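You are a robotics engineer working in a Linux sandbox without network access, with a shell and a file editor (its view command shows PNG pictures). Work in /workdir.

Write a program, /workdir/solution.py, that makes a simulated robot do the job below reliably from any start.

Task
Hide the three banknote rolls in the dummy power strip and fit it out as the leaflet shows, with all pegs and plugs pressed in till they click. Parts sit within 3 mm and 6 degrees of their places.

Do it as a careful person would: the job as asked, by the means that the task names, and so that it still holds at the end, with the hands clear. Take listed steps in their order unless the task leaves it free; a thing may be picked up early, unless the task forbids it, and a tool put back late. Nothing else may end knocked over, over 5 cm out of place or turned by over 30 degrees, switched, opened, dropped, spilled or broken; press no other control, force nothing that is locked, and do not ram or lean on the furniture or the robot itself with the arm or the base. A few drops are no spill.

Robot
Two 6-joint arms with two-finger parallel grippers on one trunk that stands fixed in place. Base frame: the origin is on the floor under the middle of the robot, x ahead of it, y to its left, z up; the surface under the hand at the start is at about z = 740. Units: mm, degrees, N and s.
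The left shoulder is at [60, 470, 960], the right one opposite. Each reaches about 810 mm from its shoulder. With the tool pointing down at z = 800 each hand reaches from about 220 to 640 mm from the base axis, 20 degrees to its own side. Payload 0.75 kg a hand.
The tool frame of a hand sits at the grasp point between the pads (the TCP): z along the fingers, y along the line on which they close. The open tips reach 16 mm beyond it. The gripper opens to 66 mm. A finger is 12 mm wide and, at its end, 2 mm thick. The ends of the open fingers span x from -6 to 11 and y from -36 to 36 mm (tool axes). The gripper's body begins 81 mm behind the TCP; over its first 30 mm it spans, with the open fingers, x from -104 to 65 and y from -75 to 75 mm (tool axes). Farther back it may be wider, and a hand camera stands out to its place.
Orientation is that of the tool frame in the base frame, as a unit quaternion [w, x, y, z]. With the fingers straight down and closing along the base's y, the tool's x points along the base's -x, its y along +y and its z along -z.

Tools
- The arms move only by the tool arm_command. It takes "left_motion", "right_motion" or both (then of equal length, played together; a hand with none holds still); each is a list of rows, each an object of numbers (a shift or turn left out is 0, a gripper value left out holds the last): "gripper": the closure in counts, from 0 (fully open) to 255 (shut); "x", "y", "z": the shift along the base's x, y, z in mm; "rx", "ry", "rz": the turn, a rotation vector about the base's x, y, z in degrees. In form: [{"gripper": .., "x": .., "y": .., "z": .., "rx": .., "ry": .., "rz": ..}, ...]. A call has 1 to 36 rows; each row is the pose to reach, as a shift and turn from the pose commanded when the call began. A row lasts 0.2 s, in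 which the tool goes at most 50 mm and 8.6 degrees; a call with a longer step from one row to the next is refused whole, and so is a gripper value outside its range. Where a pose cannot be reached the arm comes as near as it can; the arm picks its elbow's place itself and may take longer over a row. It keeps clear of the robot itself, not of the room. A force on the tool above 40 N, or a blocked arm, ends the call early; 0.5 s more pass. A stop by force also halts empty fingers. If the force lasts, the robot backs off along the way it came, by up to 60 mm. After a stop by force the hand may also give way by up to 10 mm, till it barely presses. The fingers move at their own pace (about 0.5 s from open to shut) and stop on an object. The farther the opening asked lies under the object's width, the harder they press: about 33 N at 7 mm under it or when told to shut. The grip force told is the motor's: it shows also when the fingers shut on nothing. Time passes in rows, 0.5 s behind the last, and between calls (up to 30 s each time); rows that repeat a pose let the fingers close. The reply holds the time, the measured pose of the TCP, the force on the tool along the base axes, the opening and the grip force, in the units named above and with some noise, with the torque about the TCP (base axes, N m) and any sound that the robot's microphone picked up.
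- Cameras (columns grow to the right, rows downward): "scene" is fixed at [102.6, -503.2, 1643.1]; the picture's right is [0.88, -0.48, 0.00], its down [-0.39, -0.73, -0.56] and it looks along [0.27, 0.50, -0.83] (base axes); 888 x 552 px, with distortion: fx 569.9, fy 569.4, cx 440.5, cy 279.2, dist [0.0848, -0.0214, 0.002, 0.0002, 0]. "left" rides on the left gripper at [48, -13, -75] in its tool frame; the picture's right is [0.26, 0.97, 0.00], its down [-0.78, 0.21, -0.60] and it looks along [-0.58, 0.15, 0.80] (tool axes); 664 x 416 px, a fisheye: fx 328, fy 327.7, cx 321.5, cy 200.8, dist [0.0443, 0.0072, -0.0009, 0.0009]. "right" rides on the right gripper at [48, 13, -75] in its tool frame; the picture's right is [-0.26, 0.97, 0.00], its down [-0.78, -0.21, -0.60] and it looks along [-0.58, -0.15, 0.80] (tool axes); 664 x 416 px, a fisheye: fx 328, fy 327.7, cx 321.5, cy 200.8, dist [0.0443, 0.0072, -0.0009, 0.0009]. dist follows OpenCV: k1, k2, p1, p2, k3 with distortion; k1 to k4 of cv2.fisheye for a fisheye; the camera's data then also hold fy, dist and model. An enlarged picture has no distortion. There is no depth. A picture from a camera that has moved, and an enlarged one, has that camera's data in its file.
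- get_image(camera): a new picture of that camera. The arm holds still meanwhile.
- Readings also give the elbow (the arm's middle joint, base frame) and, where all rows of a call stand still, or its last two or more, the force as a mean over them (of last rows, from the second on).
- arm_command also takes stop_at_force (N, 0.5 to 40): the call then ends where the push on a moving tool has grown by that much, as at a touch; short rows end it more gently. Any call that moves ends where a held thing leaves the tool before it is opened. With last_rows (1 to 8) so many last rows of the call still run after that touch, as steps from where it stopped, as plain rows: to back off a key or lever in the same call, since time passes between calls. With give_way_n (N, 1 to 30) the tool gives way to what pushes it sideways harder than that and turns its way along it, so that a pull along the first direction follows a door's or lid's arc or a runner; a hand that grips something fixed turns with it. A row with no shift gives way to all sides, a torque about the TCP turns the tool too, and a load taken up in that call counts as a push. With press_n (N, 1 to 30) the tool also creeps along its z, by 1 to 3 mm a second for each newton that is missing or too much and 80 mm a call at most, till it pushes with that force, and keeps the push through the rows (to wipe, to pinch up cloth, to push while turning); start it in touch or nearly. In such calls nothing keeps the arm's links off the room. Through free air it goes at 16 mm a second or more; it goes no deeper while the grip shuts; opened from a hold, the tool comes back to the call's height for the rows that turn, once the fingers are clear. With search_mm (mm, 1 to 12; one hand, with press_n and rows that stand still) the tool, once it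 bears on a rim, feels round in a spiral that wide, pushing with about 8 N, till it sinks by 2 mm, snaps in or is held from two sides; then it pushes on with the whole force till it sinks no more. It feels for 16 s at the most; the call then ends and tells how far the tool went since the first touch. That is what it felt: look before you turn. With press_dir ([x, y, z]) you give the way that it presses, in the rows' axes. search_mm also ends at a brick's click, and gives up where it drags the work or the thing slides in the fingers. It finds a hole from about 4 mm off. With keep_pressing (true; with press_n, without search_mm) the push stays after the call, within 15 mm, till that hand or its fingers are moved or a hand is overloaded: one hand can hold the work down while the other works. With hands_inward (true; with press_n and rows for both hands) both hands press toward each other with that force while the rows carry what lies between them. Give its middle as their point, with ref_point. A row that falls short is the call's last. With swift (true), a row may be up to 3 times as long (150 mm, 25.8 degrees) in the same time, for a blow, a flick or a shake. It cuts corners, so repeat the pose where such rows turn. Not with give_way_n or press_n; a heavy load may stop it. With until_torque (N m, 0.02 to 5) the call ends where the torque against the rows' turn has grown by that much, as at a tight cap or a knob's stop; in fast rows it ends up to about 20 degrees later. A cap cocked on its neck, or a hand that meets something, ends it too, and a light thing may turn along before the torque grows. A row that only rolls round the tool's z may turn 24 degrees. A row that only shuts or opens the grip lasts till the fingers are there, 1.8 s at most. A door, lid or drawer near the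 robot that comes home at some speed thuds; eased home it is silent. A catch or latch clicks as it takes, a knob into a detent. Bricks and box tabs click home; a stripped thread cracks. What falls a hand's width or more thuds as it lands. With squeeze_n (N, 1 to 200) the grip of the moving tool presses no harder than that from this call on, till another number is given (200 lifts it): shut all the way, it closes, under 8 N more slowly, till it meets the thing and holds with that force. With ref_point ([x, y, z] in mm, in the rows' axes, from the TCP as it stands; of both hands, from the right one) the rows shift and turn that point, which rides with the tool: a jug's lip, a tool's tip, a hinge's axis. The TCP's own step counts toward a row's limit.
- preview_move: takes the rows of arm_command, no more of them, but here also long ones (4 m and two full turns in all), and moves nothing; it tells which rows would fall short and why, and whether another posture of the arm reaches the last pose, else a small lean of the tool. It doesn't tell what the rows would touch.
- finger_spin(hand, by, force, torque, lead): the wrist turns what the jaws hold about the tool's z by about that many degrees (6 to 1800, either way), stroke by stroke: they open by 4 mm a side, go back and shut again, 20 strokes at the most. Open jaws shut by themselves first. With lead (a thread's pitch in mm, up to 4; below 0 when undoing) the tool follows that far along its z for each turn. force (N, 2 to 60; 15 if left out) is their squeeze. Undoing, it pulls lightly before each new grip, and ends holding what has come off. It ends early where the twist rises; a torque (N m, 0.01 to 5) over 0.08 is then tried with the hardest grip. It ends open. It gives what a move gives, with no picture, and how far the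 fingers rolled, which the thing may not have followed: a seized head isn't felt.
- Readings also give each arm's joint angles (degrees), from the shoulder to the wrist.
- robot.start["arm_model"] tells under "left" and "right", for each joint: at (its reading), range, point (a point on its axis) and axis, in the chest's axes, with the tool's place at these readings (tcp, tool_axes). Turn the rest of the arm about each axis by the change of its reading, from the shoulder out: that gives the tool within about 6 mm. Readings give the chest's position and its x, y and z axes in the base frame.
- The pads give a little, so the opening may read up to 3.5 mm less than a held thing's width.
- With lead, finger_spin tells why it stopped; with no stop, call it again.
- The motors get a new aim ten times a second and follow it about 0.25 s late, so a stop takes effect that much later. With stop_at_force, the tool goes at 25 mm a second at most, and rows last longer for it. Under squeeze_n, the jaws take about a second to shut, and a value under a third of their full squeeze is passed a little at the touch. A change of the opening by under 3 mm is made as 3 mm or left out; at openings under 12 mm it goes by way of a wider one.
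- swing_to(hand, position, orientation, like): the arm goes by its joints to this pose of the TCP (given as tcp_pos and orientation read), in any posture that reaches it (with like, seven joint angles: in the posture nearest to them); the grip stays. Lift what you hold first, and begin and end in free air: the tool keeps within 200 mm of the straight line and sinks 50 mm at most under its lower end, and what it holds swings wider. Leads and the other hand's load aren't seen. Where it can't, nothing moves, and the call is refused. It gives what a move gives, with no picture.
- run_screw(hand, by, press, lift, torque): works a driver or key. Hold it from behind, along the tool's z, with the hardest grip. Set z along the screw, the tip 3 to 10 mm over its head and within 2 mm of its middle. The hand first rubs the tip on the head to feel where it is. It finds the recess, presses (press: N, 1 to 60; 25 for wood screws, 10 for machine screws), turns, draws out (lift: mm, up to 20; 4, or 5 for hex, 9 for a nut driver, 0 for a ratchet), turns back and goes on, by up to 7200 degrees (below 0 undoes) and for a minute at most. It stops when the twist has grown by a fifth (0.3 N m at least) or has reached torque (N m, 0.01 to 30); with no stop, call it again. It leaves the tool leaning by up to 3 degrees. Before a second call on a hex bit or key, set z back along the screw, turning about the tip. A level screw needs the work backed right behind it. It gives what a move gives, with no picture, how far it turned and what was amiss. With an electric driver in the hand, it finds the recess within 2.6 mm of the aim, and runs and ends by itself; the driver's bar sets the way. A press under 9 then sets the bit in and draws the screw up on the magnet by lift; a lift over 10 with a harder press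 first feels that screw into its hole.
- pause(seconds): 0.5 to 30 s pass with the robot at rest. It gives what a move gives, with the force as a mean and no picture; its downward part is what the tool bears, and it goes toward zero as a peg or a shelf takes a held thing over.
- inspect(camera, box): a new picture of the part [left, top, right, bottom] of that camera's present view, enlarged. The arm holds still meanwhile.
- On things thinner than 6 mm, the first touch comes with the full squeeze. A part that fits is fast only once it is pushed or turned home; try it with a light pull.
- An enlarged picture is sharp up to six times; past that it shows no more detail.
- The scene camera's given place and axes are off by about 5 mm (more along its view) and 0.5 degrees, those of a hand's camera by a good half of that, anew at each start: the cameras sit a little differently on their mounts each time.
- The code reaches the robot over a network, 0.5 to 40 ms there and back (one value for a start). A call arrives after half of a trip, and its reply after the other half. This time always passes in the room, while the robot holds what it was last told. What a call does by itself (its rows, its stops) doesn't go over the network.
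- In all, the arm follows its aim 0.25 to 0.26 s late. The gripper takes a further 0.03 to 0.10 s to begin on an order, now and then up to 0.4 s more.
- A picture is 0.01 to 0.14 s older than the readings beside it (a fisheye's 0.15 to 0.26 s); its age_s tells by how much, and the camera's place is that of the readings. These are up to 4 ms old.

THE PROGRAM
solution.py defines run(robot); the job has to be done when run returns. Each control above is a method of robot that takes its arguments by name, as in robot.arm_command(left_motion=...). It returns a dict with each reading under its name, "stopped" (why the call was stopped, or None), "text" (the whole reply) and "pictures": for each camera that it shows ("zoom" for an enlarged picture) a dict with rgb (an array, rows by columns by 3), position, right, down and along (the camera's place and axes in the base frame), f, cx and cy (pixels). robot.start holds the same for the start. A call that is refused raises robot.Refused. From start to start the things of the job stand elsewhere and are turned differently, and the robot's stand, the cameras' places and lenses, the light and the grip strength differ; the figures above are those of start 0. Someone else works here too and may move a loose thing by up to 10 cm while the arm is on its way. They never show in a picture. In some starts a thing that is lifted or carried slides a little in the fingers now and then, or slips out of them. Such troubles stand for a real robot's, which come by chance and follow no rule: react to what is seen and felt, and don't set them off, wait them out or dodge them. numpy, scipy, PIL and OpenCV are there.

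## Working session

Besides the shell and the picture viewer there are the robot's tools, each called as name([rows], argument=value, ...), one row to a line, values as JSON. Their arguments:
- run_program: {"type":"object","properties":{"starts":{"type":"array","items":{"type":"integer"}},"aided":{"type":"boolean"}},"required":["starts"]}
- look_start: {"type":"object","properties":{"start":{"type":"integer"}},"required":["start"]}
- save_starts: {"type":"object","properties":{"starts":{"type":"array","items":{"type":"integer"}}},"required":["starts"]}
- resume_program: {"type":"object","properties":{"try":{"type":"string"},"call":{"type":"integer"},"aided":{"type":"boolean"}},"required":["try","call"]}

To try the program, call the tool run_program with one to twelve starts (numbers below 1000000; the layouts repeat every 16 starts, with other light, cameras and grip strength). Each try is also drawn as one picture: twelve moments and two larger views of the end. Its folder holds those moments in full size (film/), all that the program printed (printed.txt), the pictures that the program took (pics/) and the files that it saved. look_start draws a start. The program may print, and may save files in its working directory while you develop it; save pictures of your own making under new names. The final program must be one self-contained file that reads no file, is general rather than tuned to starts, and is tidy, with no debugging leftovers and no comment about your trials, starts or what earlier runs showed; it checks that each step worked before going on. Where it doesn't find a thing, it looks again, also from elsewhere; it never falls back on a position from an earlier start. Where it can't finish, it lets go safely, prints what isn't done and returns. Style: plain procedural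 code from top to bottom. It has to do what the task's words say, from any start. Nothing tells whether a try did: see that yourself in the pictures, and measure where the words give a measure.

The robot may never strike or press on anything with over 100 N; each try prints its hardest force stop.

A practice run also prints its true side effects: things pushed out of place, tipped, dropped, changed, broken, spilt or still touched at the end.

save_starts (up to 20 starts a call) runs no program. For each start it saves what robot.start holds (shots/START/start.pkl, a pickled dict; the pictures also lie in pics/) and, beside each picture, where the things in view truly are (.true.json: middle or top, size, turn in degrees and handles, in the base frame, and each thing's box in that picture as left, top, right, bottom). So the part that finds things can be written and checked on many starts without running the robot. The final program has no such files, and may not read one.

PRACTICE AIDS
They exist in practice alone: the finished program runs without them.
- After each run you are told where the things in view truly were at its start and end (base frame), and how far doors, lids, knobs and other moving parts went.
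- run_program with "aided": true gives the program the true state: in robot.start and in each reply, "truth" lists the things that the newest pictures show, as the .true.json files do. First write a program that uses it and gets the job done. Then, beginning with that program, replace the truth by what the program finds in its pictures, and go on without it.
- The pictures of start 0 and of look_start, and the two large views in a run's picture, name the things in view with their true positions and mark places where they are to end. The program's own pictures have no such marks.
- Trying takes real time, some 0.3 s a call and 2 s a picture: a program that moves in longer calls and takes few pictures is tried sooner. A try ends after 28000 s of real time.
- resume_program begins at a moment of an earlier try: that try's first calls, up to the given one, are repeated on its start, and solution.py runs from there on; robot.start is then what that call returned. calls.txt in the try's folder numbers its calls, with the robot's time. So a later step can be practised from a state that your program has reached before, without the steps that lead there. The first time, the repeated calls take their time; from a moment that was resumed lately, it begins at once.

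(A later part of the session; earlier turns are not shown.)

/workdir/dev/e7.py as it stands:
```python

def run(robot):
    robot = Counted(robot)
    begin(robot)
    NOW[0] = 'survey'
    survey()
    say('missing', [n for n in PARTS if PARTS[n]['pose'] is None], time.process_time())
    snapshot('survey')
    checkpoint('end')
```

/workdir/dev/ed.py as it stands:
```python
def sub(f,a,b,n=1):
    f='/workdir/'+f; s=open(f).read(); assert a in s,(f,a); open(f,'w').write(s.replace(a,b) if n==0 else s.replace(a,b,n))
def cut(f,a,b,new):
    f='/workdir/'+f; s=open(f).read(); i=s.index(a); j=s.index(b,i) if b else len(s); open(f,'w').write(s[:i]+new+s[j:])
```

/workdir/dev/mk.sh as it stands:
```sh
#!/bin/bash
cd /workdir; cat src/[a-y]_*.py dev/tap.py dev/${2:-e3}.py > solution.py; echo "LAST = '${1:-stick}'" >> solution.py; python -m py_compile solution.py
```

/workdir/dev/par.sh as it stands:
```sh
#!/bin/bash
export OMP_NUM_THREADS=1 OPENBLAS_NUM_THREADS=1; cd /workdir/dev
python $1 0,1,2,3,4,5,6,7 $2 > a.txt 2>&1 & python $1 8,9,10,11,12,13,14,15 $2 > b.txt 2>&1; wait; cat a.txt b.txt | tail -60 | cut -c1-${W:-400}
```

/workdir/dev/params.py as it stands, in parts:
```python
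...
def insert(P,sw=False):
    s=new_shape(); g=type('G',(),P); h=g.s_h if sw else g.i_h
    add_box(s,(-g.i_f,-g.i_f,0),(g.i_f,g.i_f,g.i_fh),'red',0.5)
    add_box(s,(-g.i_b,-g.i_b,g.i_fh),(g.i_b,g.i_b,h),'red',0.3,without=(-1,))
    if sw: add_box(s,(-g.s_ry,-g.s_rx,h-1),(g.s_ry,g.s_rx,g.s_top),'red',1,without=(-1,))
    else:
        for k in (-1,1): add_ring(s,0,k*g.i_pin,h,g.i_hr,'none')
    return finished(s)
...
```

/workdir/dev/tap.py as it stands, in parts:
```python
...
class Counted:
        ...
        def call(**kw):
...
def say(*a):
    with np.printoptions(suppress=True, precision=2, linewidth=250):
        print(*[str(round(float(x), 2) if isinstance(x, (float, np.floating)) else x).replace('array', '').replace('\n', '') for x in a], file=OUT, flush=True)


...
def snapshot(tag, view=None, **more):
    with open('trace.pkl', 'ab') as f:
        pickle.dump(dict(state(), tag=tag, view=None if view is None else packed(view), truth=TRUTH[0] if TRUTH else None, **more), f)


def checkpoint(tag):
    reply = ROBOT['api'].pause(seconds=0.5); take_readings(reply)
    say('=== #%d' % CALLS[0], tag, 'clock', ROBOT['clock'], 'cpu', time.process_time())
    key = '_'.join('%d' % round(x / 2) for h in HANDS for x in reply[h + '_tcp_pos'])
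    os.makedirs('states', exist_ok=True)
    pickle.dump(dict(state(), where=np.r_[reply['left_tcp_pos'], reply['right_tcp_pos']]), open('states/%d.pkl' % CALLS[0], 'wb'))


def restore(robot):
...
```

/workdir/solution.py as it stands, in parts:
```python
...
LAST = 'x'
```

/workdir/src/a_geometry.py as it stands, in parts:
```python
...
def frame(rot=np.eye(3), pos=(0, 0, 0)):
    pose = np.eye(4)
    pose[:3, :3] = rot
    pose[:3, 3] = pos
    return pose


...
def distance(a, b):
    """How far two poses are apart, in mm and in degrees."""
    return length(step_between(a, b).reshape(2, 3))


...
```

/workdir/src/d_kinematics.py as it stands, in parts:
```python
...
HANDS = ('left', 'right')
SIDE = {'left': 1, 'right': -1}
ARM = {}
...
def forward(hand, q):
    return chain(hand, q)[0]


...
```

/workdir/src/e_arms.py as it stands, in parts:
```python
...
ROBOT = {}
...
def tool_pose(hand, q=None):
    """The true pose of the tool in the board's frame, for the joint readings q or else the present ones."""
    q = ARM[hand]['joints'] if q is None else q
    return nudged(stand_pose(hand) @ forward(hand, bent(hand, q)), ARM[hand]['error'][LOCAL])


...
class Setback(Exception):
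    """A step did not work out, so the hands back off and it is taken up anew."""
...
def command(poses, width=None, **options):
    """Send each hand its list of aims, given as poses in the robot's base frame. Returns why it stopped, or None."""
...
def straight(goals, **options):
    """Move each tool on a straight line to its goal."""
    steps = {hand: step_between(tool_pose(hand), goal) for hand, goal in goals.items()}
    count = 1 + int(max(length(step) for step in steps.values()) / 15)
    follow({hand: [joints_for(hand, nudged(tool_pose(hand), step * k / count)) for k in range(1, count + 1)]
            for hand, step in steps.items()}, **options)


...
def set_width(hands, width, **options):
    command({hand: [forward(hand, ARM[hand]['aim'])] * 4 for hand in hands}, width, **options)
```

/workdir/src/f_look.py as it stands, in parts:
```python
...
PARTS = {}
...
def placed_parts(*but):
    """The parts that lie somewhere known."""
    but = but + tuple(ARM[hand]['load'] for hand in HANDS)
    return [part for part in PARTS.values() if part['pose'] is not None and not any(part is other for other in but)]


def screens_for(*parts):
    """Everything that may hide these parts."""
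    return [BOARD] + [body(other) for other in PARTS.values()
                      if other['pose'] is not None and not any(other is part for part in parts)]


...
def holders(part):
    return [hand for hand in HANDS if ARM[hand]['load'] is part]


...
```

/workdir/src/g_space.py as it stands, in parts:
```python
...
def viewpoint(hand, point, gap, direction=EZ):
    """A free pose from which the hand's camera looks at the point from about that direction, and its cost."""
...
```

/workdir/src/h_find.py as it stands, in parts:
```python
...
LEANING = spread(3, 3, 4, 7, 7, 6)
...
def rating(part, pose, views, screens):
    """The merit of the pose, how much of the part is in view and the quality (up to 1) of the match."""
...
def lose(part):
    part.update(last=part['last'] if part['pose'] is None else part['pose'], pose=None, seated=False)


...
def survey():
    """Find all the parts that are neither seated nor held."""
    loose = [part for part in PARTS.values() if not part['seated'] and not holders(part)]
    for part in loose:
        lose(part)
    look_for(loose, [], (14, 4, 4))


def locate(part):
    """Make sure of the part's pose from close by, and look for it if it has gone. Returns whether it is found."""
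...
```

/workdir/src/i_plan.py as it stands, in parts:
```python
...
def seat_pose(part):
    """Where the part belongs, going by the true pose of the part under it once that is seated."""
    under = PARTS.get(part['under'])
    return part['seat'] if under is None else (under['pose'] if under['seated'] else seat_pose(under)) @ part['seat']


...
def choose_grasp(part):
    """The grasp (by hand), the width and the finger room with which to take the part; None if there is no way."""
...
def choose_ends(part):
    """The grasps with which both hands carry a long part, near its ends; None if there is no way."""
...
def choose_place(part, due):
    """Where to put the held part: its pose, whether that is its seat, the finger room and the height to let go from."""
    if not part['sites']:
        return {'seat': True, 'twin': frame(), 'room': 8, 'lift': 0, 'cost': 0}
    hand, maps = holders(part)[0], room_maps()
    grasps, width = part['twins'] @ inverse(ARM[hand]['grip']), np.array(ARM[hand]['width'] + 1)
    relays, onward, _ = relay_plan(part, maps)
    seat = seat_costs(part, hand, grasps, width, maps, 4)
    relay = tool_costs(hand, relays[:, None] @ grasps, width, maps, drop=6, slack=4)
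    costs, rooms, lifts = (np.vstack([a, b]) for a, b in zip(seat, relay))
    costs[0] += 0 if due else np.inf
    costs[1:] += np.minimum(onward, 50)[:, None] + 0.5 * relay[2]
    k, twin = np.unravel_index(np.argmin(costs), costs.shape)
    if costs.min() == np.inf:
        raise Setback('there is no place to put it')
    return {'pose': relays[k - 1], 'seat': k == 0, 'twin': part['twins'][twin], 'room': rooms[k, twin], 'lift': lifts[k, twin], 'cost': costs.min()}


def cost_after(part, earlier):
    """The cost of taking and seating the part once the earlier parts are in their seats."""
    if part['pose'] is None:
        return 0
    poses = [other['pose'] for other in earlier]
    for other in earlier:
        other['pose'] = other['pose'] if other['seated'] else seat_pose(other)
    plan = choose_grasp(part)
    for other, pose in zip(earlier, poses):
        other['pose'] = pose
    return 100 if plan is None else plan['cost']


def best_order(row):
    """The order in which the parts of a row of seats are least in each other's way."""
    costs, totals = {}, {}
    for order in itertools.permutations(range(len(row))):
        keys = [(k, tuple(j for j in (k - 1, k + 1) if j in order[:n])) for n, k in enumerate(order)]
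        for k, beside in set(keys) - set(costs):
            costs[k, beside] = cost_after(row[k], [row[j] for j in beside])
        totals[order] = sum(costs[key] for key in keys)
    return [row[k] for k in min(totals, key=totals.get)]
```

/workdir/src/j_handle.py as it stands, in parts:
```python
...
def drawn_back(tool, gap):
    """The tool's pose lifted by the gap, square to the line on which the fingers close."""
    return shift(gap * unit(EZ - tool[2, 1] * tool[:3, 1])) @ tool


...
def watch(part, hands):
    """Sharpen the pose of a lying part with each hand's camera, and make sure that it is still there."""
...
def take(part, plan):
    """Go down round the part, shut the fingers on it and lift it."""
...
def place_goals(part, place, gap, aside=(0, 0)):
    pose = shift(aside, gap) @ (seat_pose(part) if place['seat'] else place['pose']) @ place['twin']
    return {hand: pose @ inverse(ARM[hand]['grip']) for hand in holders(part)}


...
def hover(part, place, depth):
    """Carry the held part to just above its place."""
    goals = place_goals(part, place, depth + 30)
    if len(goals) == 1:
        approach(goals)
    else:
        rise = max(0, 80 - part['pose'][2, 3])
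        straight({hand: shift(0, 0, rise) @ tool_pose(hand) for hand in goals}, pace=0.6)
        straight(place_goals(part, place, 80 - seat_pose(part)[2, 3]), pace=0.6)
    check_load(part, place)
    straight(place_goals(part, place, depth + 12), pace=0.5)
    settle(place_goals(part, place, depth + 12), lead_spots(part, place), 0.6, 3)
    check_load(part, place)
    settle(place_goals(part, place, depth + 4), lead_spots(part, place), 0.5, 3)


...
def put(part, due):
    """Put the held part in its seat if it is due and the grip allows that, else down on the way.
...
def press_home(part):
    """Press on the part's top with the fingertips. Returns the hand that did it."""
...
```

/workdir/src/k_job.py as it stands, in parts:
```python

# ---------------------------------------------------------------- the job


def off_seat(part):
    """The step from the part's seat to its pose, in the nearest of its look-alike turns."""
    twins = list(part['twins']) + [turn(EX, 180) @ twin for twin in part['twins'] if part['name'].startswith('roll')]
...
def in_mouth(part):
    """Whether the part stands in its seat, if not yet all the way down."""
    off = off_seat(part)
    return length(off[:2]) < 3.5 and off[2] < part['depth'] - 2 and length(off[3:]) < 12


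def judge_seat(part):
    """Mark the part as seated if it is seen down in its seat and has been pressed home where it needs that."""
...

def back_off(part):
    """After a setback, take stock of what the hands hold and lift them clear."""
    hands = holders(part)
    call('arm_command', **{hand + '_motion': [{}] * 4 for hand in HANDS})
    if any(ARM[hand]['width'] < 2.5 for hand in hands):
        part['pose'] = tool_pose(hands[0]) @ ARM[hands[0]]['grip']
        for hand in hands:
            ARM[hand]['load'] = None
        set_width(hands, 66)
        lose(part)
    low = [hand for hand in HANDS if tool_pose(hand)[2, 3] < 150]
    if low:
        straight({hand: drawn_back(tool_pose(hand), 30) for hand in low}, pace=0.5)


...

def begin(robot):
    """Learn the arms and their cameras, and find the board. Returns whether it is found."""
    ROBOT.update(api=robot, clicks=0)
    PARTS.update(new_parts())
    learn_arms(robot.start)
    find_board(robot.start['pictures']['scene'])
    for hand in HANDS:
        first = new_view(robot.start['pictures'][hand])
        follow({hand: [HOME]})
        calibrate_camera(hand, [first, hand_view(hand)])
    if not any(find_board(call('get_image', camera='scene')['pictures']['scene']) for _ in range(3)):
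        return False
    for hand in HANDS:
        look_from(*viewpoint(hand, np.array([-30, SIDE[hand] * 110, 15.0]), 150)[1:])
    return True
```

```bash
cd /workdir && cp -r src old/src_024 && cat > /tmp/e.py <<'EOF'
import sys; sys.path.insert(0,'/workdir/dev')
from ed import *
cut('src/k_job.py','def back_off(part):','def begin(robot):','''def give_up_hold(part):
    """Lower the hands that still grip the part until it bears on something, and open them."""
    hands = holders(part)
    for hand in hands:
        for _ in range(3 * (ARM[hand]['width'] > 2.5)):
            height = tool_pose(hand)[2, 3]
            command({hand: [forward(hand, ARM[hand]['aim'])] * 24}, press_n=2, press_dir=[0, 0, -1])
            if tool_pose(hand)[2, 3] > height - 50:
                break
    part['pose'] = tool_pose(hands[0]) @ ARM[hands[0]]['grip']
    for hand in hands:
        ARM[hand]['load'] = None
    set_width(hands, 66)
    lose(part)


def back_off():
    """After a setback, take stock of what the hands hold and lift them clear."""
    call('arm_command', **{hand + '_motion': [{}] * 4 for hand in HANDS})
    for hand in HANDS:
        if ARM[hand]['load'] is not None and ARM[hand]['width'] < 2.5:
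            give_up_hold(ARM[hand]['load'])
    low = [hand for hand in HANDS if tool_pose(hand)[2, 3] < 150]
    if low:
        straight({hand: drawn_back(tool_pose(hand), 30) for hand in low}, pace=0.5)


def attempt(label, action, *arguments):
    """Carry out the action; after a setback, report it and back off. Returns the action's result, or None."""
    try:
        return action(*arguments)
    except Setback as setback:
        say('   SETBACK', setback)
        print('%s: %s' % (label, setback))
        ROBOT['setbacks'] += 1
    for _ in range(3):
        try:
            return back_off()
        except Setback as setback:
            say('   SETBACK in back off', setback)
            print('backing off: %s' % setback)
    return None


def make_room(part):
    """Move away a loose part that keeps the hands from this one, if there is such a part."""
    near = [other for other in placed_parts(part) if other['sites'] and not other['seated'] and distance(other['pose'], part['pose'])[0] < 160]
    for other in sorted(near, key=lambda other: distance(other['pose'], part['pose'])[0]):
        pose, other['pose'] = other['pose'], None
        helps = choose_grasp(part) is not None
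        other['pose'] = pose
        if helps and choose_grasp(other) is not None:
            work_on(other, False)
            return


def advance(part, due):
    """One round of work on the part: find it, then take it and put it down or press it home. Returns whether that is all."""
    if not holders(part):
        if not locate(part):
            raise Setback('it is not to be seen')
        if due:
            judge_seat(part)
        if part['seated']:
            return True
        if part['clicks'] and due and in_mouth(part) and part['pressed'] < 5:
            watch(part, [press_home(part)])
            judge_seat(part)
            return part['seated']
        plan = choose_grasp(part) if part['sites'] else choose_ends(part)
        if plan is None:
            if due and part['sites']:
                make_room(part)
            raise Setback('there is no way to take it')
        say('   plan', plan['cost'], plan['room'], plan['width'], [(h, (part['pose'] @ g)[:3, 2]) for h, g in plan['grasps'].items()], part['pose'][:3, 3])
        take(part, plan)
    hands = holders(part)
    if put(part, due):
        if part['clicks'] and not part['clicked']:
            hands = [press_home(part)]
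        watch(part, hands)
        judge_seat(part)
    return part['seated'] or not due


def work_on(part, due=True):
    """Bring the part to its seat, or only to a better place if it is not due yet. The hands end empty."""
    checkpoint(part['name'])
    for k in range(9):
        say(part['name'], k, ROBOT['clock'])
        setbacks = ROBOT['setbacks']
        if attempt(part['name'], advance, part, due):
            return
        part['setbacks'] += ROBOT['setbacks'] > setbacks
        for _ in range(3 * (k % 3 == 2)):
            if holders(part):
                attempt(part['name'], put, part, False)
        if holders(part) and k % 3 == 2:
            attempt(part['name'], give_up_hold, part)
        if k % 3 == 2 and part['pose'] is None:
            return


def clear_the_way():
    """Move the pegs and plugs that would be out of the hands' reach once the strip is built up."""
    built = [PARTS[name] for step in STEPS[1:5] for name in step]
    for part in (PARTS[name] for step in STEPS[4:6] for name in step):
        if cost_after(part, [other for other in built if other is not part]) >= 100 > cost_after(part, []):
            work_on(part, False)


def inspect_step(parts):
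    """Look along the strip once more, and unmark the parts that are not in their seats any longer."""
    views = [look_from(*viewpoint(hand, np.array([0, SIDE[hand] * 70, 50.0]), 150)[1:]) for hand in HANDS]
    for part in (part for part in parts if part['seated']):
        _, seen, quality = rating(part, part['pose'], views, screens_for(part))
        say('   check', part['name'], seen, quality)
        if quality < 0.6 and seen > 0.15:
            part.update(seated=False, doubt=LEANING)


def build():
    """Take the leaflet's steps in their order. A step that has not worked is taken up again after a new survey."""
    failures = 0
    attempt('survey', survey)
    for step in STEPS:
        parts = [PARTS[name] for name in step]
        if step == ('deck',):
            clear_the_way()
        while not all(part['seated'] for part in parts):
            for part in best_order(parts):
                if not part['seated']:
                    work_on(part)
            attempt('check', inspect_step, parts)
            if not all(part['seated'] for part in parts):
                failures += 1
                if failures > 6:
                    return
                attempt('survey', survey)


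''')
sub('src/k_job.py',"ROBOT.update(api=robot, clicks=0)","ROBOT.update(api=robot, clicks=0, setbacks=0)")
sub('src/k_job.py',"# ---------------------------------------------------------------- the job\n","""# ---------------------------------------------------------------- the job

STEPS = (('roll 1', 'roll 2', 'roll 3'), ('deck',), ('switch', 'red socket', 'yellow socket', 'green socket', 'blue socket'),
         ('frame',), ('left peg', 'right peg'), ('charger', 'adaptor', 'night light', 'repeller'), ('stick',))
""")
open('/workdir/src/k_job.py','a').write('''

def run(robot):
    if attempt('start', begin, robot):
        build()
    else:
        print('The power strip was not found.')
    for hand in HANDS:
        attempt('parking', park, hand)
    undone = [name for name, part in PARTS.items() if not part['seated']]
    print('Not done: %s.' % ', '.join(undone) if undone else 'The rolls are hidden and the power strip is fitted out.')
''')
sub('src/i_plan.py',"    if part['pose'] is None:\n        return 0\n    poses","    if part['pose'] is None or part['seated']:\n        return 0\n    poses")
sub('src/i_plan.py',"    costs, totals = {}, {}\n","    if len(row) < 4:\n        return row\n    costs, totals = {}, {}\n")
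sub('src/i_plan.py',"return {'seat': True, 'twin': frame(), 'room': 8, 'lift': 0, 'cost': 0}","return {'pose': part['last'], 'seat': due, 'twin': frame(), 'room': 8, 'lift': 0, 'cost': 0}")
sub('src/j_handle.py',"straight(place_goals(part, place, 80 - seat_pose(part)[2, 3]), pace=0.6)","straight(place_goals(part, place, 80 - (seat_pose(part) if place['seat'] else place['pose'])[2, 3]), pace=0.6)")
EOF
python /tmp/e.py && cat > dev/e9.py <<'EOF'


_look_from = look_from
_run = run


def look_from(hand, pose):
    view = _look_from(hand, pose)
    snapshot('at', view, hand=hand, name='at')
    return view


def run(robot):
    robot = Counted(robot)
    if LAST == 'resume':
        restore(robot)
        ROBOT.setdefault('setbacks', 0)
        globals()['begin'] = lambda robot: True
        globals()['survey'], keep = (lambda: globals().update(survey=keep)), survey
    _run(robot)
    say('UNDONE', [n for n, p in PARTS.items() if not p['seated']], 'setbacks', ROBOT['setbacks'])
    checkpoint('end')
EOF
dev/mk.sh x e9; echo ok
```

```text
ok
```

run_program(starts=[0,1], aided=true)

```text
start 0: the program crashed; ended at 7 s after 5 calls; force stops 0; side effects: none; picture: runs/025_start0/film.png
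truly, at the start (base frame, mm): blue banknote roll middle [518.0, 245.0, 759.0], turned 0.0 degrees; blue banknote roll middle [458.0, 245.0, 759.0], turned 0.0 degrees; blue banknote roll middle [398.0, 245.0, 759.0], turned 0.0 degrees; socket deck middle [385.0, 0.0, 756.0], turned -90.0 degrees; switch insert middle [332.0, 285.0, 762.0], turned -100.0 degrees; red socket insert middle [368.0, 360.0, 760.0], turned -90.0 degrees; yellow socket insert middle [577.0, 360.0, 757.0], turned 19.0 degrees; green socket insert middle [264.0, 324.0, 760.0], turned -80.0 degrees; blue socket insert middle [254.0, 258.0, 760.0], turned -16.0 degrees; face frame middle [293.0, 0.0, 754.0], turned -90.0 degrees; locking peg middle [397.0, -194.0, 757.0], turned 100.0 degrees; locking peg middle [373.0, -303.0, 757.0], turned -20.0 degrees; phone charger middle [538.0, -296.0, 761.0], turned -141.0 degrees; mains adaptor middle [251.0, -323.0, 764.0], turned 87.0 degrees; night light middle [508.0, -240.0, 779.0], turned -90.0 degrees; mosquito repeller middle [449.0, -316.0, 768.0], turned -116.0 degrees
truly, at the end (base frame, mm): blue banknote roll middle [518.0, 245.0, 759.0], turned 0.0 degrees; blue banknote roll middle [458.0, 245.0, 759.0], turned 0.0 degrees; blue banknote roll middle [398.0, 245.0, 759.0], turned 0.0 degrees; socket deck middle [385.0, 0.0, 756.0], turned -90.0 degrees; switch insert middle [332.0, 285.0, 762.0], turned -100.0 degrees; red socket insert middle [368.0, 360.0, 760.0], turned -90.0 degrees; yellow socket insert middle [577.0, 360.0, 757.0], turned 19.0 degrees; green socket insert middle [264.0, 324.0, 760.0], turned -80.0 degrees; blue socket insert middle [254.0, 258.0, 760.0], turned -16.0 degrees; face frame middle [293.0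, 0.0, 754.0], turned -90.0 degrees; locking peg middle [397.0, -194.0, 757.0], turned 100.0 degrees; locking peg middle [373.0, -303.0, 757.0], turned -20.0 degrees; phone charger middle [538.0, -296.0, 761.0], turned -141.0 degrees; mains adaptor middle [251.0, -323.0, 764.0], turned 87.0 degrees; night light middle [508.0, -240.0, 779.0], turned -90.0 degrees; mosquito repeller middle [449.0, -316.0, 768.0], turned -116.0 degrees
Traceback (most recent call last):
  File "solution.py", line 2363, in run
    _run(robot)
    ~~~~^^^^^^^
  File "solution.py", line 2260, in run
    if attempt('start', begin, robot):
       ~~~~~~~^^^^^^^^^^^^^^^^^^^^^^^
  File "solution.py", line 2131, in attempt
    return action(*arguments)
  File "solution.py", line 2255, in begin
    look_from(*viewpoint(hand, np.array([-30, SIDE[hand] * 110, 15.0]), 150)[1:])
    ~~~~~~~~~^^^^^^^^^^^^^^^^^^^^^^^^^^^^^^^^^^^^^^^^^^^^^^^^^^^^^^^^^^^^^^^^^^^^
  File "solution.py", line 2351, in look_from
    view = _look_from(hand, pose)
  File "solution.py", line 2341, in look_from
    view = _look_from(hand, pose)
  File "solution.py", line 2341, in look_from
    view = _look_from(hand, pose)
  File "solution.py", line 2341, in look_from
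    view = _look_from(hand, pose)
RecursionError: maximum recursion depth exceeded

start 1: the program crashed; ended at 7 s after 5 calls; force stops 0; side effects: none; picture: runs/025_start1/film.png
truly, at the start (base frame, mm): blue banknote roll middle [568.0, 295.0, 759.0], turned 0.0 degrees; blue banknote roll middle [508.0, 295.0, 759.0], turned 0.0 degrees; blue banknote roll middle [448.0, 295.0, 759.0], turned 0.0 degrees; socket deck middle [435.0, 50.0, 756.0], turned -90.0 degrees; switch insert middle [379.0, 258.0, 762.0], turned -140.0 degrees; red socket insert middle [430.0, 447.0, 760.0], turned 122.0 degrees; yellow socket insert middle [526.0, 404.0, 760.0], turned 122.0 degrees; green socket insert middle [324.0, 381.0, 760.0], turned -32.0 degrees; blue socket insert middle [395.0, 375.0, 760.0], turned 81.0 degrees; face frame middle [343.0, 50.0, 754.0], turned -90.0 degrees; locking peg middle [345.0, -233.0, 757.0], turned 116.0 degrees; locking peg middle [412.0, -331.0, 757.0], turned -136.0 degrees; phone charger middle [664.0, -281.0, 753.0], turned -97.0 degrees; mains adaptor middle [506.0, -205.0, 764.0], turned -35.0 degrees; night light middle [589.0, -151.0, 768.0], turned -11.0 degrees; mosquito repeller middle [491.0, -341.0, 768.0], turned -82.0 degrees
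truly, at the end (base frame, mm): blue banknote roll middle [568.0, 295.0, 759.0], turned 0.0 degrees; blue banknote roll middle [508.0, 295.0, 759.0], turned 0.0 degrees; blue banknote roll middle [448.0, 295.0, 759.0], turned 0.0 degrees; socket deck middle [435.0, 50.0, 756.0], turned -90.0 degrees; switch insert middle [379.0, 258.0, 762.0], turned -140.0 degrees; red socket insert middle [430.0, 447.0, 760.0], turned 122.0 degrees; yellow socket insert middle [526.0, 404.0, 760.0], turned 122.0 degrees; green socket insert middle [324.0, 381.0, 760.0], turned -32.0 degrees; blue socket insert middle [395.0, 375.0, 760.0], turned 81.0 degrees; face frame middle [343.0, 50.0, 754.0], turned -90.0 degrees; locking peg middle [345.0, -233.0, 757.0], turned 116.0 degrees; locking peg middle [412.0, -331.0, 757.0], turned -136.0 degrees; phone charger middle [664.0, -281.0, 753.0], turned -97.0 degrees; mains adaptor middle [506.0, -205.0, 764.0], turned -35.0 degrees; night light middle [589.0, -151.0, 768.0], turned -11.0 degrees; mosquito repeller middle [491.0, -341.0, 768.0], turned -82.0 degrees
Traceback (most recent call last):
  File "solution.py", line 2363, in run
    _run(robot)
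    ~~~~^^^^^^^
  File "solution.py", line 2260, in run
    if attempt('start', begin, robot):
       ~~~~~~~^^^^^^^^^^^^^^^^^^^^^^^
  File "solution.py", line 2131, in attempt
    return action(*arguments)
  File "solution.py", line 2255, in begin
    look_from(*viewpoint(hand, np.array([-30, SIDE[hand] * 110, 15.0]), 150)[1:])
    ~~~~~~~~~^^^^^^^^^^^^^^^^^^^^^^^^^^^^^^^^^^^^^^^^^^^^^^^^^^^^^^^^^^^^^^^^^^^^
  File "solution.py", line 2351, in look_from
    view = _look_from(hand, pose)
  File "solution.py", line 2341, in look_from
    view = _look_from(hand, pose)
  File "solution.py", line 2341, in look_from
    view = _look_from(hand, pose)
  File "solution.py", line 2341, in look_from
    view = _look_from(hand, pose)
RecursionError: maximum recursion depth exceeded
```

```bash
cd /workdir && cat > dev/e9.py <<'EOF'


_run = run


def run(robot):
    robot = Counted(robot)
    if LAST == 'resume':
        restore(robot)
        ROBOT.setdefault('setbacks', 0)
        globals()['begin'] = lambda robot: True
        globals()['survey'], keep = (lambda: globals().update(survey=keep)), survey
    _run(robot)
    say('UNDONE', [n for n, p in PARTS.items() if not p['seated']], 'setbacks', ROBOT['setbacks'])
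    checkpoint('end')
EOF
grep -n "_look_from" dev/*.py; dev/mk.sh x e9; echo ok
```

```text
dev/tap.py:69:_look_from = look_from
dev/tap.py:74:    view = _look_from(hand, pose)
ok
```

run_program(starts=[0,1], aided=true)

```text
start 0: the program ran to its end; ended at 3984 s after 2001 calls; force stops 6, the hardest at 44 N; side effects: none; picture: runs/026_start0/film.png
truly, at the start (base frame, mm): blue banknote roll middle [518.0, 245.0, 759.0], turned 0.0 degrees; blue banknote roll middle [458.0, 245.0, 759.0], turned 0.0 degrees; blue banknote roll middle [398.0, 245.0, 759.0], turned 0.0 degrees; socket deck middle [385.0, 0.0, 756.0], turned -90.0 degrees; switch insert middle [332.0, 285.0, 762.0], turned -100.0 degrees; red socket insert middle [368.0, 360.0, 760.0], turned -90.0 degrees; yellow socket insert middle [577.0, 360.0, 757.0], turned 19.0 degrees; green socket insert middle [264.0, 324.0, 760.0], turned -80.0 degrees; blue socket insert middle [254.0, 258.0, 760.0], turned -16.0 degrees; face frame middle [293.0, 0.0, 754.0], turned -90.0 degrees; locking peg middle [397.0, -194.0, 757.0], turned 100.0 degrees; locking peg middle [373.0, -303.0, 757.0], turned -20.0 degrees; phone charger middle [538.0, -296.0, 761.0], turned -141.0 degrees; mains adaptor middle [251.0, -323.0, 764.0], turned 87.0 degrees; night light middle [508.0, -240.0, 779.0], turned -90.0 degrees; mosquito repeller middle [449.0, -316.0, 768.0], turned -116.0 degrees
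truly, at the end (base frame, mm): socket deck middle [479.0, 1.0, 782.0], turned -90.0 degrees; switch insert middle [480.0, 109.0, 797.0], turned -90.0 degrees; red socket insert middle [480.0, 55.0, 795.0], turned 90.0 degrees; yellow socket insert middle [479.0, 1.0, 795.0], turned -90.0 degrees; green socket insert middle [479.0, -53.0, 795.0], turned 90.0 degrees; blue socket insert middle [479.0, -107.0, 795.0], turned 90.0 degrees; face frame middle [479.0, 1.0, 796.0], turned -90.0 degrees; locking peg middle [480.0, 148.0, 791.0], turned -31.0 degrees; locking peg middle [479.0, -148.0, 791.0], turned 32.0 degrees; phone charger middle [540.0, -296.0, 761.0], turned -141.0 degrees; mains adaptor middle [252.0, -323.0, 764.0], turned 87.0 degrees; night light middle [510.0, -240.0, 779.0], turned -90.0 degrees; mosquito repeller middle [450.0, -316.0, 768.0], turned -56.0 degrees; usb lamp middle [310.0, -365.0, 778.0], turned -90.0 degrees
left peg: it slid in the fingers
left peg: it is not where it was
right peg: it slid in the fingers
right peg: it is not where it was
left peg: it is not where it was
right peg: it is not where it was
right peg: it is not where it was
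right peg: it is not where it was
left peg: it is not to be seen
left peg: it is not to be seen
left peg: it is not to be seen
left peg: it is not to be seen
left peg: it is not to be seen
left peg: it is not to be seen
left peg: it is not to be seen
left peg: it is not to be seen
left peg: it is not to be seen
left peg: it is not to be seen
left peg: it is not to be seen
left peg: it is not to be seen
Not done: left peg, charger, adaptor, night light, repeller, stick.

start 1: the program did not end by itself; ended at 12076 s after 7958 calls; force stops 23, the hardest at 45 N; side effects: strip charger is still touched; picture: runs/026_start1/film.png
truly, at the start (base frame, mm): blue banknote roll middle [568.0, 295.0, 759.0], turned 0.0 degrees; blue banknote roll middle [508.0, 295.0, 759.0], turned 0.0 degrees; blue banknote roll middle [448.0, 295.0, 759.0], turned 0.0 degrees; socket deck middle [435.0, 50.0, 756.0], turned -90.0 degrees; switch insert middle [379.0, 258.0, 762.0], turned -140.0 degrees; red socket insert middle [430.0, 447.0, 760.0], turned 122.0 degrees; yellow socket insert middle [526.0, 404.0, 760.0], turned 122.0 degrees; green socket insert middle [324.0, 381.0, 760.0], turned -32.0 degrees; blue socket insert middle [395.0, 375.0, 760.0], turned 81.0 degrees; face frame middle [343.0, 50.0, 754.0], turned -90.0 degrees; locking peg middle [345.0, -233.0, 757.0], turned 116.0 degrees; locking peg middle [412.0, -331.0, 757.0], turned -136.0 degrees; phone charger middle [664.0, -281.0, 753.0], turned -97.0 degrees; mains adaptor middle [506.0, -205.0, 764.0], turned -35.0 degrees; night light middle [589.0, -151.0, 768.0], turned -11.0 degrees; mosquito repeller middle [491.0, -341.0, 768.0], turned -82.0 degrees
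truly, at the end (base frame, mm): socket deck middle [541.0, 91.0, 787.0], turned -79.0 degrees; switch insert middle [521.0, 197.0, 805.0], turned -79.0 degrees; red socket insert middle [531.0, 144.0, 801.0], turned -79.0 degrees; yellow socket insert middle [542.0, 91.0, 800.0], turned -79.0 degrees; green socket insert middle [552.0, 38.0, 798.0], turned 101.0 degrees; blue socket insert middle [562.0, -15.0, 797.0], turned 101.0 degrees; face frame middle [541.0, 91.0, 801.0], turned -79.0 degrees; locking peg middle [569.0, -54.0, 791.0], turned -71.0 degrees; locking peg middle [513.0, 236.0, 800.0], turned 113.0 degrees; phone charger middle [531.0, 100.0, 843.0], turned 91.0 degrees; mains adaptor middle [418.0, 136.0, 769.0], turned 3.0 degrees; night light middle [360.0, -136.0, 768.0], turned 79.0 degrees; mosquito repeller middle [490.0, -69.0, 772.0], turned 34.0 degrees; usb lamp middle [363.0, -313.0, 778.0], turned -90.0 degrees; dummy power strip middle [541.0, 92.0, 768.0], turned -79.0 degrees; brown parts board middle [457.0, 52.0, 761.0], turned -90.0 degrees
(right hand): the force on the tool passed its limit at 40 N (the readings are from after the stop); the commanded pose is now the measured one
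repeller: it does not go into its seat
repeller: it does not go into its seat
repeller: it does not go into its seat
repeller: the fingers did not get round it
repeller: it is not where it was
repeller: it does not go into its seat
repeller: it is not where it was
repeller: it is not where it was
repeller: it is not where it was
night light: it slid in the fingers
night light: it slid in the fingers
night light: it slid in the fingers
night light: it does not go into its seat
night light: it is not where it was
night light: it does not go into its seat
night light: it slid in the fingers
adaptor: it does not go into its seat
adaptor: it slid in the fingers
adaptor: it does not go into its seat
adaptor: it slid in the fingers
adaptor: it does not go into its seat
adaptor: it does not go into its seat
adaptor: it does not go into its seat
adaptor: it slid in the fingers
adaptor: it is not where it was
charger: it does not go into its seat
charger: it slid in the fingers
charger: it does not go into its seat
charger: it does not go into its seat
charger: it does not go into its seat
charger: it does not go into its seat
charger: it is not where it was
charger: it is not where it was
charger: it is not where it was
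charger: it is not where it was
charger: it is not where it was
charger: it does not go into its seat
charger: it does not go into its seat
charger: it does not go into its seat
charger: it does not go into its seat
charger: it is not where it was
charger: it slid in the fingers
charger: it slid in the fingers
repeller: it does not go into its seat
repeller: it is not where it was
repeller: it is not where it was
repeller: it slid in the fingers
repeller: it is not where it was
repeller: it is not where it was
repeller: there is no way to take it
night light: it slid in the fingers
night light: it is not where it was
night light: it is not where it was
adaptor: it is not where it was
adaptor: it is not where it was
adaptor: it is not where it was
adaptor: it is not where it was
adaptor: it does not go into its seat
adaptor: it does not go into its seat
adaptor: it does not go into its seat
adaptor: it does not go into its seat
adaptor: it does not go into its seat
adaptor: it does not go into its seat
charger: it does not go into its seat
charger: it does not go into its seat
charger: it slid in the fingers
```

```bash
cd /workdir; cat > dev/lg.sh <<'EOF'
#!/bin/bash
# lg.sh RUN FROM TO : log between patterns, terse
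awk -v a="$2" -v b="$3" 'index($0,a){f=1} f&&b!=""&&index($0,b)&&n>0{exit} f{n++;print}' /workdir/runs/$1/log.txt | grep -v "  over\|  width \|   found" | sed 's/innov.*//' | cut -c1-${W:-200}
EOF
chmod +x dev/lg.sh; grep "^===" runs/026_start0/log.txt | head -24; dev/lg.sh 026_start0 "left peg clock" "right peg clock" | head -90
```

```text
=== #44 roll 1 clock 121.2 cpu 28.74
=== #80 roll 2 clock 173.4 cpu 31.62
=== #116 roll 3 clock 228.4 cpu 34.39
=== #196 deck clock 374.3 cpu 51.37
=== #270 red socket clock 495.2 cpu 62.99
=== #311 switch clock 558.3 cpu 66.12
=== #354 yellow socket clock 619.1 cpu 69.02
=== #443 green socket clock 742.9 cpu 72.92
=== #507 blue socket clock 833.8 cpu 76.15
=== #590 frame clock 972.5 cpu 82.78
=== #652 left peg clock 1071.9 cpu 86.35
=== #770 right peg clock 1266.5 cpu 107.22
=== #897 left peg clock 1541.1 cpu 143.22
=== #985 right peg clock 1696.1 cpu 158.01
=== #1141 right peg clock 2020.3 cpu 187.89
=== #1305 left peg clock 2359.4 cpu 220.47
=== #1501 left peg clock 2829.2 cpu 305.13
=== #1661 left peg clock 3217.4 cpu 379.3
=== #1894 left peg clock 3792.2 cpu 511.43
=== #2001 end clock 3983.8 cpu 562.62
=== #652 left peg clock 1071.9 cpu 86.35
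left peg 0 1071.9
   close left peg 0.91 1.0
   off seat [ -70.34 -341.45  -45.3   -15.49   88.77    0.24] 0
   plan 3.13 8 6 [('right', ([ 0.08,  0.01, -1.  ]))] [ -68.74 -192.31    8.83]
   there left peg 0.97 0.96
   there left peg 0.98 0.98
   miss 0.46 [([ 0.37, -0.16,  0.09,  0.33, -0.35,  0.51])]
   widths [4.5] 6
   grip right 1.03 1.03 [-0.26 -0.02  0.48  0.09  1.31  0.33] 
   place False 8 0.0 3.32
   grip right 1.04 1.04 [-0.08 -0.02  0.14 -0.01  0.32  0.05] 
   grip right 1.04 1.04 [-0.04 -0.    0.09 -0.    0.06 -0.  ] 
   grip right 1.03 1.03 [-0.02 -0.    0.04 -0.    0.    0.02] 
left peg 1 1125.2
   close left peg 0.91 1.0
   off seat [-191.95 -187.44  -44.78  -67.4    39.78   -0.45] 0
   plan 1.63 8 18 [('left', ([-0.2 , -0.34, -0.92]))] [-190.35  -38.31    9.35]
   there left peg 0.98 0.8
   there left peg 0.99 0.8
   miss 1.11 [([ 0.43, -0.97,  0.67, -0.18,  0.04, -0.43])]
   widths [16.5] 18
   grip left 0.76 0.76 [-0.7  -0.02 -0.25  0.28 -0.6   0.38] 
   place True 8 0.39 0.88
   grip left 0.75 0.75 [-0.    0.04  0.16 -0.12  0.48 -0.18] 
   grip left 0.77 0.86 [-0.5  -0.24 -0.11  1.58 -9.88  2.49] 
   SETBACK it slid in the fingers
left peg 2 1175.5
   place True 8 6.55 2.88
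   grip left 0.75 0.75 [-0.13  0.08  0.16  0.08 -0.1   0.21] 
   grip left 0.76 0.76 [-0.02  0.03  0.03  0.05 -0.04  0.13] 
   grip left 0.78 0.78 [-0.02  0.01  0.03  0.04 -0.06  0.08] 
   settle 0 0.24 [-0. -0.]
   grip left 0.89 0.89 [-0.02  0.01  0.02  0.01 -0.05  0.05] 
   settle 1 0.22 [0.27 0.14]
   thumb left 0.0 330.0 0.01
   there left peg 0.91 0.46
   stands [ 0.66  1.4  15.78 -0.16  0.15 -0.01]
   touch [[ 0.9  -0.49  0.56]]
   push 10 None read [-5.49  3.02 13.29  0.28  0.44 -0.03] [  5.51 146.2   83.38] 0
   push 18 None read [-6.72  2.1  20.62  0.28  0.46  0.  ] [  5.95 140.26  82.41] 0
   push 25 None read [-10.27   4.84  28.91   0.38   0.56   0.  ] [  6.17 139.96  81.86] 0
      #763 arm_command stopped in row 6 (left hand): the force on the tool passed its limit at 40 N (the readings are from after the stop); the commanded pose is now the measured one []
   push 30 stopped in row 6 (left hand): the force on the tool passed i read [-13.26   7.96  33.27  -0.12  -0.01  -0.01] [  6.66 139.7   81.98] 0
   there left peg 0.9 -0.02
   SETBACK it is not where it was
```

```bash
cd /workdir && for r in 026_start0 026_start1; do ls -l --time-style=full-iso runs/$r/states | awk '{print $9,$7}' | sed 's/\..*pkl//; s/\.[0-9]*$//' | sort -n | tr '\n' ';'; echo; done; grep "^===" runs/026_start1/log.txt | cut -c5-60| tr '\n' ';'; du -sh runs/026*; df -h /workdir | tail -1; ls runs/026_start0 runs/026_start0/pics | head -20
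```

```text
 ;44 16:24:23;80 16:25:13;116 16:26:06;196 16:28:26;270 16:30:50;311 16:31:54;354 16:32:53;443 16:35:35;507 16:37:35;590 16:39:58;652 16:41:50;770 16:46:45;897 16:51:39;985 16:56:32;1141 17:02:57;1305 17:11:42;1501 17:19:04;1661 17:25:21;1894 17:34:36;2001 17:37:57;
 ;49 16:24:36;87 16:25:24;127 16:26:20;165 16:27:33;226 16:29:33;273 16:30:40;395 16:33:59;434 16:35:09;504 16:36:57;570 16:38:56;635 16:40:47;730 16:43:56;868 16:50:28;1118 17:02:52;1928 17:50:09;2513 18:25:40;3409 19:22:07;3447 19:23:19;4022 20:03:28;4806 20:49:40;5489 21:40:33;6102 22:26:02;6588 22:48:09;6822 22:55:36;6889 22:57:43;7610 23:39:45;
#49 roll 1 clock 128.1 cpu 36.97;#87 roll 2 clock 180.6 cpu 39.85;#127 roll 3 clock 241.8 cpu 42.68;#165 deck clock 321.0 cpu 55.41;#226 switch clock 422.5 cpu 66.42;#273 yellow socket clock 490.0 cpu 69.53;#395 red socket clock 676.6 cpu 83.01;#434 blue socket clock 734.4 cpu 85.72;#504 green socket clock 844.9 cpu 91.36;#570 frame clock 947.0 cpu 96.46;#635 left peg clock 1046.8 cpu 100.28;#730 right peg clock 1205.7 cpu 113.73;#868 charger clock 1479.6 cpu 136.95;#1118 night light clock 1927.7 cpu 159.2;#1928 adaptor clock 3097.3 cpu 235.44;#2513 repeller clock 3956.0 cpu 269.38;#3409 repeller clock 5239.4 cpu 326.23;#3447 night light clock 5317.9 cpu 332.64;#4022 adaptor clock 6194.9 cpu 395.11;#4806 charger clock 7277.4 cpu 436.33;#5489 charger clock 8308.2 cpu 515.86;#6102 repeller clock 9224.1 cpu 580.7;#6588 night light clock 9999.5 cpu 617.8;#6822 adaptor clock 10419.9 cpu 655.54;#6889 adaptor clock 10597.1 cpu 676.96;#7610 charger clock 11589.8 cpu 711.84;411M	runs/026_start0
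898M	runs/026_start1
/dev/vda        252G  5.2G   76G   7% /
runs/026_start0:
calls.txt
film
film.png
log.txt
pics
printed.txt
solution.py
states
trace.pkl

runs/026_start0/pics:
000_left.json
000_left.png
000_right.json
000_right.png
000_scene.json
000_scene.png
002_left.json
002_left.png
```

```bash
cd /workdir && dev/lg.sh 026_start0 "#770" "#1305" | grep -v "grip \|miss \|widths\|there.* 0\.[89][0-9]*$" | cut -c1-150 | head -120
```

```text
=== #770 right peg clock 1266.5 cpu 107.22
right peg 0 1266.5
   close right peg 0.9 0.98
   off seat [-108.38 -168.76  -45.17   84.6   -30.87    0.67] 0
   plan 3.33 8 6 [('right', ([-0.,  0., -1.]))] [-108.83 -315.48    8.77]
   place False 8 0.0 3.51
right peg 1 1325.2
   close right peg 0.85 1.0
   off seat [-120.46   77.34  -44.58   -1.08  -78.11   -0.54] 0
   plan 1.75 8 18 [('right', ([ 0.47, -0.01, -0.88]))] [-120.92  -69.38    9.36]
   place True 8 1.37 1.03
   SETBACK it slid in the fingers
right peg 2 1379.6
   place True 4 0.79 1.51
   settle 0 0.22 [ 0. -0.]
   thumb right 0.0 30.0 0.01
   there right peg 0.98 -0.45
   SETBACK it is not where it was
=== #897 left peg clock 1541.1 cpu 143.22
left peg 0 1541.1
   close left peg 0.85 0.85
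   off seat [ 2.24 -1.15 12.58 11.38  8.86  1.67] 1
   plan 0.57 8 18 [('left', ([-0.1 ,  0.13, -0.99]))] [  3.31 146.99  67.07]
   there left peg 0.84 0.74
   there left peg 0.84 0.76
   place True 8 0.2 0.94
   settle 0 0.33 [-0.  0.]
   thumb left 0.0 330.0 0.01
   stands [ 0.11 -0.72 19.69  0.38 -0.17 -0.  ]
   touch [[-0.05  0.15  1.44]]
   push 10 None read [-1.6   1.83 13.8   0.15  0.03 -0.05] [  2.73 144.69  89.54] 0
   push 18 None read [ 1.13  0.34 20.53  0.39  0.47 -0.01] [  4.5  143.69  88.97] 0
   push 25 None read [-7.66  7.07 28.37  0.42  0.35 -0.1 ] [  4.53 144.46  83.7 ] 0
      #958 arm_command stopped in row 8 (left hand): the force on the tool passed its limit at 43 N (the readings are from after the stop); the comman
   push 30 stopped in row 8 (left hand): the force on the tool passed i read [-4.97  5.18 33.44 -0.02  0.17  0.01] [  4.3  143.08  80.67] 0
   there left peg 0.91 0.3
   SETBACK it is not where it was
left peg 1 1654.4
   close left peg 1.09 0.99
   off seat [ 1.78  2.65  9.06 -0.43  0.1   0.84] 1
   thumb left 0.0 330.0 0.01
   there left peg 0.9 0.43
   stands [ 1.79  2.36  9.06 -0.49  0.09  0.93]
   touch [[ 2.05 -1.19  3.44]]
   push 10 None read [-5.9   4.78 12.8   0.35  0.41 -0.06] [  7.87 145.74  72.7 ] 0
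   push 18 None read [ 1.19  0.14 20.74  0.45  0.46 -0.1 ] [  9.29 144.95  72.35] 0
   push 25 None read [-4.18  4.15 28.1   0.02 -0.06 -0.09] [  9.58 144.87  72.13] 0
      #980 arm_command stopped in row 8 (left hand): the force on the tool passed its limit at 40 N (the readings are from after the stop); the comman
   push 30 stopped in row 8 (left hand): the force on the tool passed i read [-10.72   8.69  31.01  -0.16  -0.06   0.05] [ 10.12 144.11  71.34] 1
   off seat [ 0.44 -0.17  0.38 -0.03 -0.03 -0.  ] 2
=== #985 right peg clock 1696.1 cpu 158.01
right peg 0 1696.1
   close right peg 0.81 0.95
   off seat [ 64.36  55.16 -43.73 -17.14 -68.8    1.24] 0
   plan 7.07 0 18 [('right', ([-0.19,  0.48, -0.86]))] [ 65.16 -93.21  10.14]
   there right peg 0.67 0.78
   place False 8 0.0 3.54
right peg 1 1774.7
   close right peg 0.86 1.0
   off seat [-182.7   109.34  -46.67   37.33   70.4     2.33] 0
   plan 2.02 8 18 [('right', ([-0.38,  0.18, -0.91]))] [-181.89  -39.04    7.2 ]
   there right peg 0.98 0.77
   place True 8 1.42 1.26
   settle 0 0.52 [ 0. -0.]
   thumb right 0.0 30.0 0.01
   there right peg 0.92 0.31
   SETBACK it is not where it was
right peg 2 1866.7
   close right peg 0.92 0.95
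   off seat [ 2.07  2.48 12.06 -5.9   3.34 -2.62] 0
   thumb right 0.0 30.0 0.01
   stands [ 2.15  2.32 12.09 -5.87  3.34 -2.77]
   touch [[0.79 0.73 3.78]]
   push 10 None read [-7.71 -5.18 13.28 -0.31  0.3   0.05] [   6.96 -142.15   83.47] 0
   push 18 None read [-2.33 -1.36 20.7  -0.45  0.55  0.06] [   8.59 -140.46   82.96] 0
   push 25 None read [-7.39 -4.99 27.55 -0.48  0.78  0.02] [  10.26 -138.99   82.19] 0
      #1096 arm_command stopped in row 9 (right hand): the force on the tool passed its limit at 44 N (the readings are from after the stop); the comm
   push 30 stopped in row 9 (right hand): the force on the tool passed  read [-5.73 -3.79 32.11 -0.05 -0.03  0.02] [  10.91 -138.6    82.29] 0
   there right peg 0.92 -0.03
   SETBACK it is not where it was
   check left peg 0.5 0.64
=== #1141 right peg clock 2020.3 cpu 187.89
right peg 0 2020.3
   close right peg 0.9 0.9
   off seat [ 2.68  2.69 11.89 -6.76  6.74  0.08] 1
   plan 0.62 8 18 [('right', ([-0.12, -0.12, -0.99]))] [   3.79 -144.44   66.06]
   place True 8 0.66 0.86
   settle 0 0.22 [0. 0.]
   thumb right 0.0 30.0 0.01
   there right peg 0.93 0.66
   stands [-0.23  1.93 23.1  -0.27 -0.01 -0.  ]
   touch [[0.23 0.43 0.88]]
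   push 10 None read [ 4.41  2.53 13.5  -0.15  0.17  0.01] [   5.94 -144.59   91.91] 0
   push 18 None read [ 4.97  2.95 20.97 -0.43  0.47  0.07] [   6.82 -144.27   91.69] 0
   push 25 None read [-5.82 -5.38 27.29 -0.03 -0.15 -0.02] [   7.57 -143.44   91.38] 0
   push 30 None read [-4.12 -3.65 34.19 -0.5   0.76  0.05] [   7.95 -143.17   91.02] 0
      #1198 arm_command stopped in row 1 (right hand): the force on the tool passed its limit at 41 N (the readings are from after the stop); the comm
   there right peg 0.9 0.13
   SETBACK it is not where it was
right peg 1 2126.9
   close right peg 1.07 0.96
   off seat [ 0.66  1.71 18.   -1.49 -2.19 -0.54] 1
   thumb right 0.0 30.0 0.01
   stands [ 0.79  1.79 18.15 -1.55 -2.14 -0.75]
   touch [[0.98 0.94 3.91]]
   push 10 None read [-3.43 -2.19 13.49 -0.31  0.41  0.  ] [   6.1  -142.84   89.8 ] 0
   push 18 None read [ 1.37  0.81 20.74 -0.4   0.51 -0.02] [   7.79 -142.63   89.57] 0
   push 25 None read [ 4.98  3.23 25.26 -0.42  0.55 -0.03] [  12.68 -139.36   74.63] 0
      #1224 arm_command stopped in row 18 (right hand): the force on the tool passed its limit at 40 N (the readings are from after the stop); the com
   push 30 stopped in row 18 (right hand): the force on the tool passed read [-3.59 -3.57 33.13  0.03 -0.11  0.  ] [  12.74 -139.65   67.35] 0
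   off seat [-1.1  -0.95  1.04  0.13 -0.07  0.  ] 2
right peg 2 2174.2
   close right peg 1.06 1.0
   off seat [-0.51 -1.39  1.2   0.13 -0.08 -0.  ] 2
   thumb right 0.0 30.0 0.01
   stands [-1.   -1.23  1.18  0.16  0.05  0.04]
   touch [[1.4  0.79 3.38]]
   push 10 None read [10.45  5.83 14.08 -0.26  0.36  0.07] [   1.21 -147.27   72.21] 0
      #1242 arm_command None ['heard: snap']
   push 18 None read [ 5.56  2.31 19.86 -0.35  0.44  0.01] [   2.58 -146.34   70.1 ] 1
```

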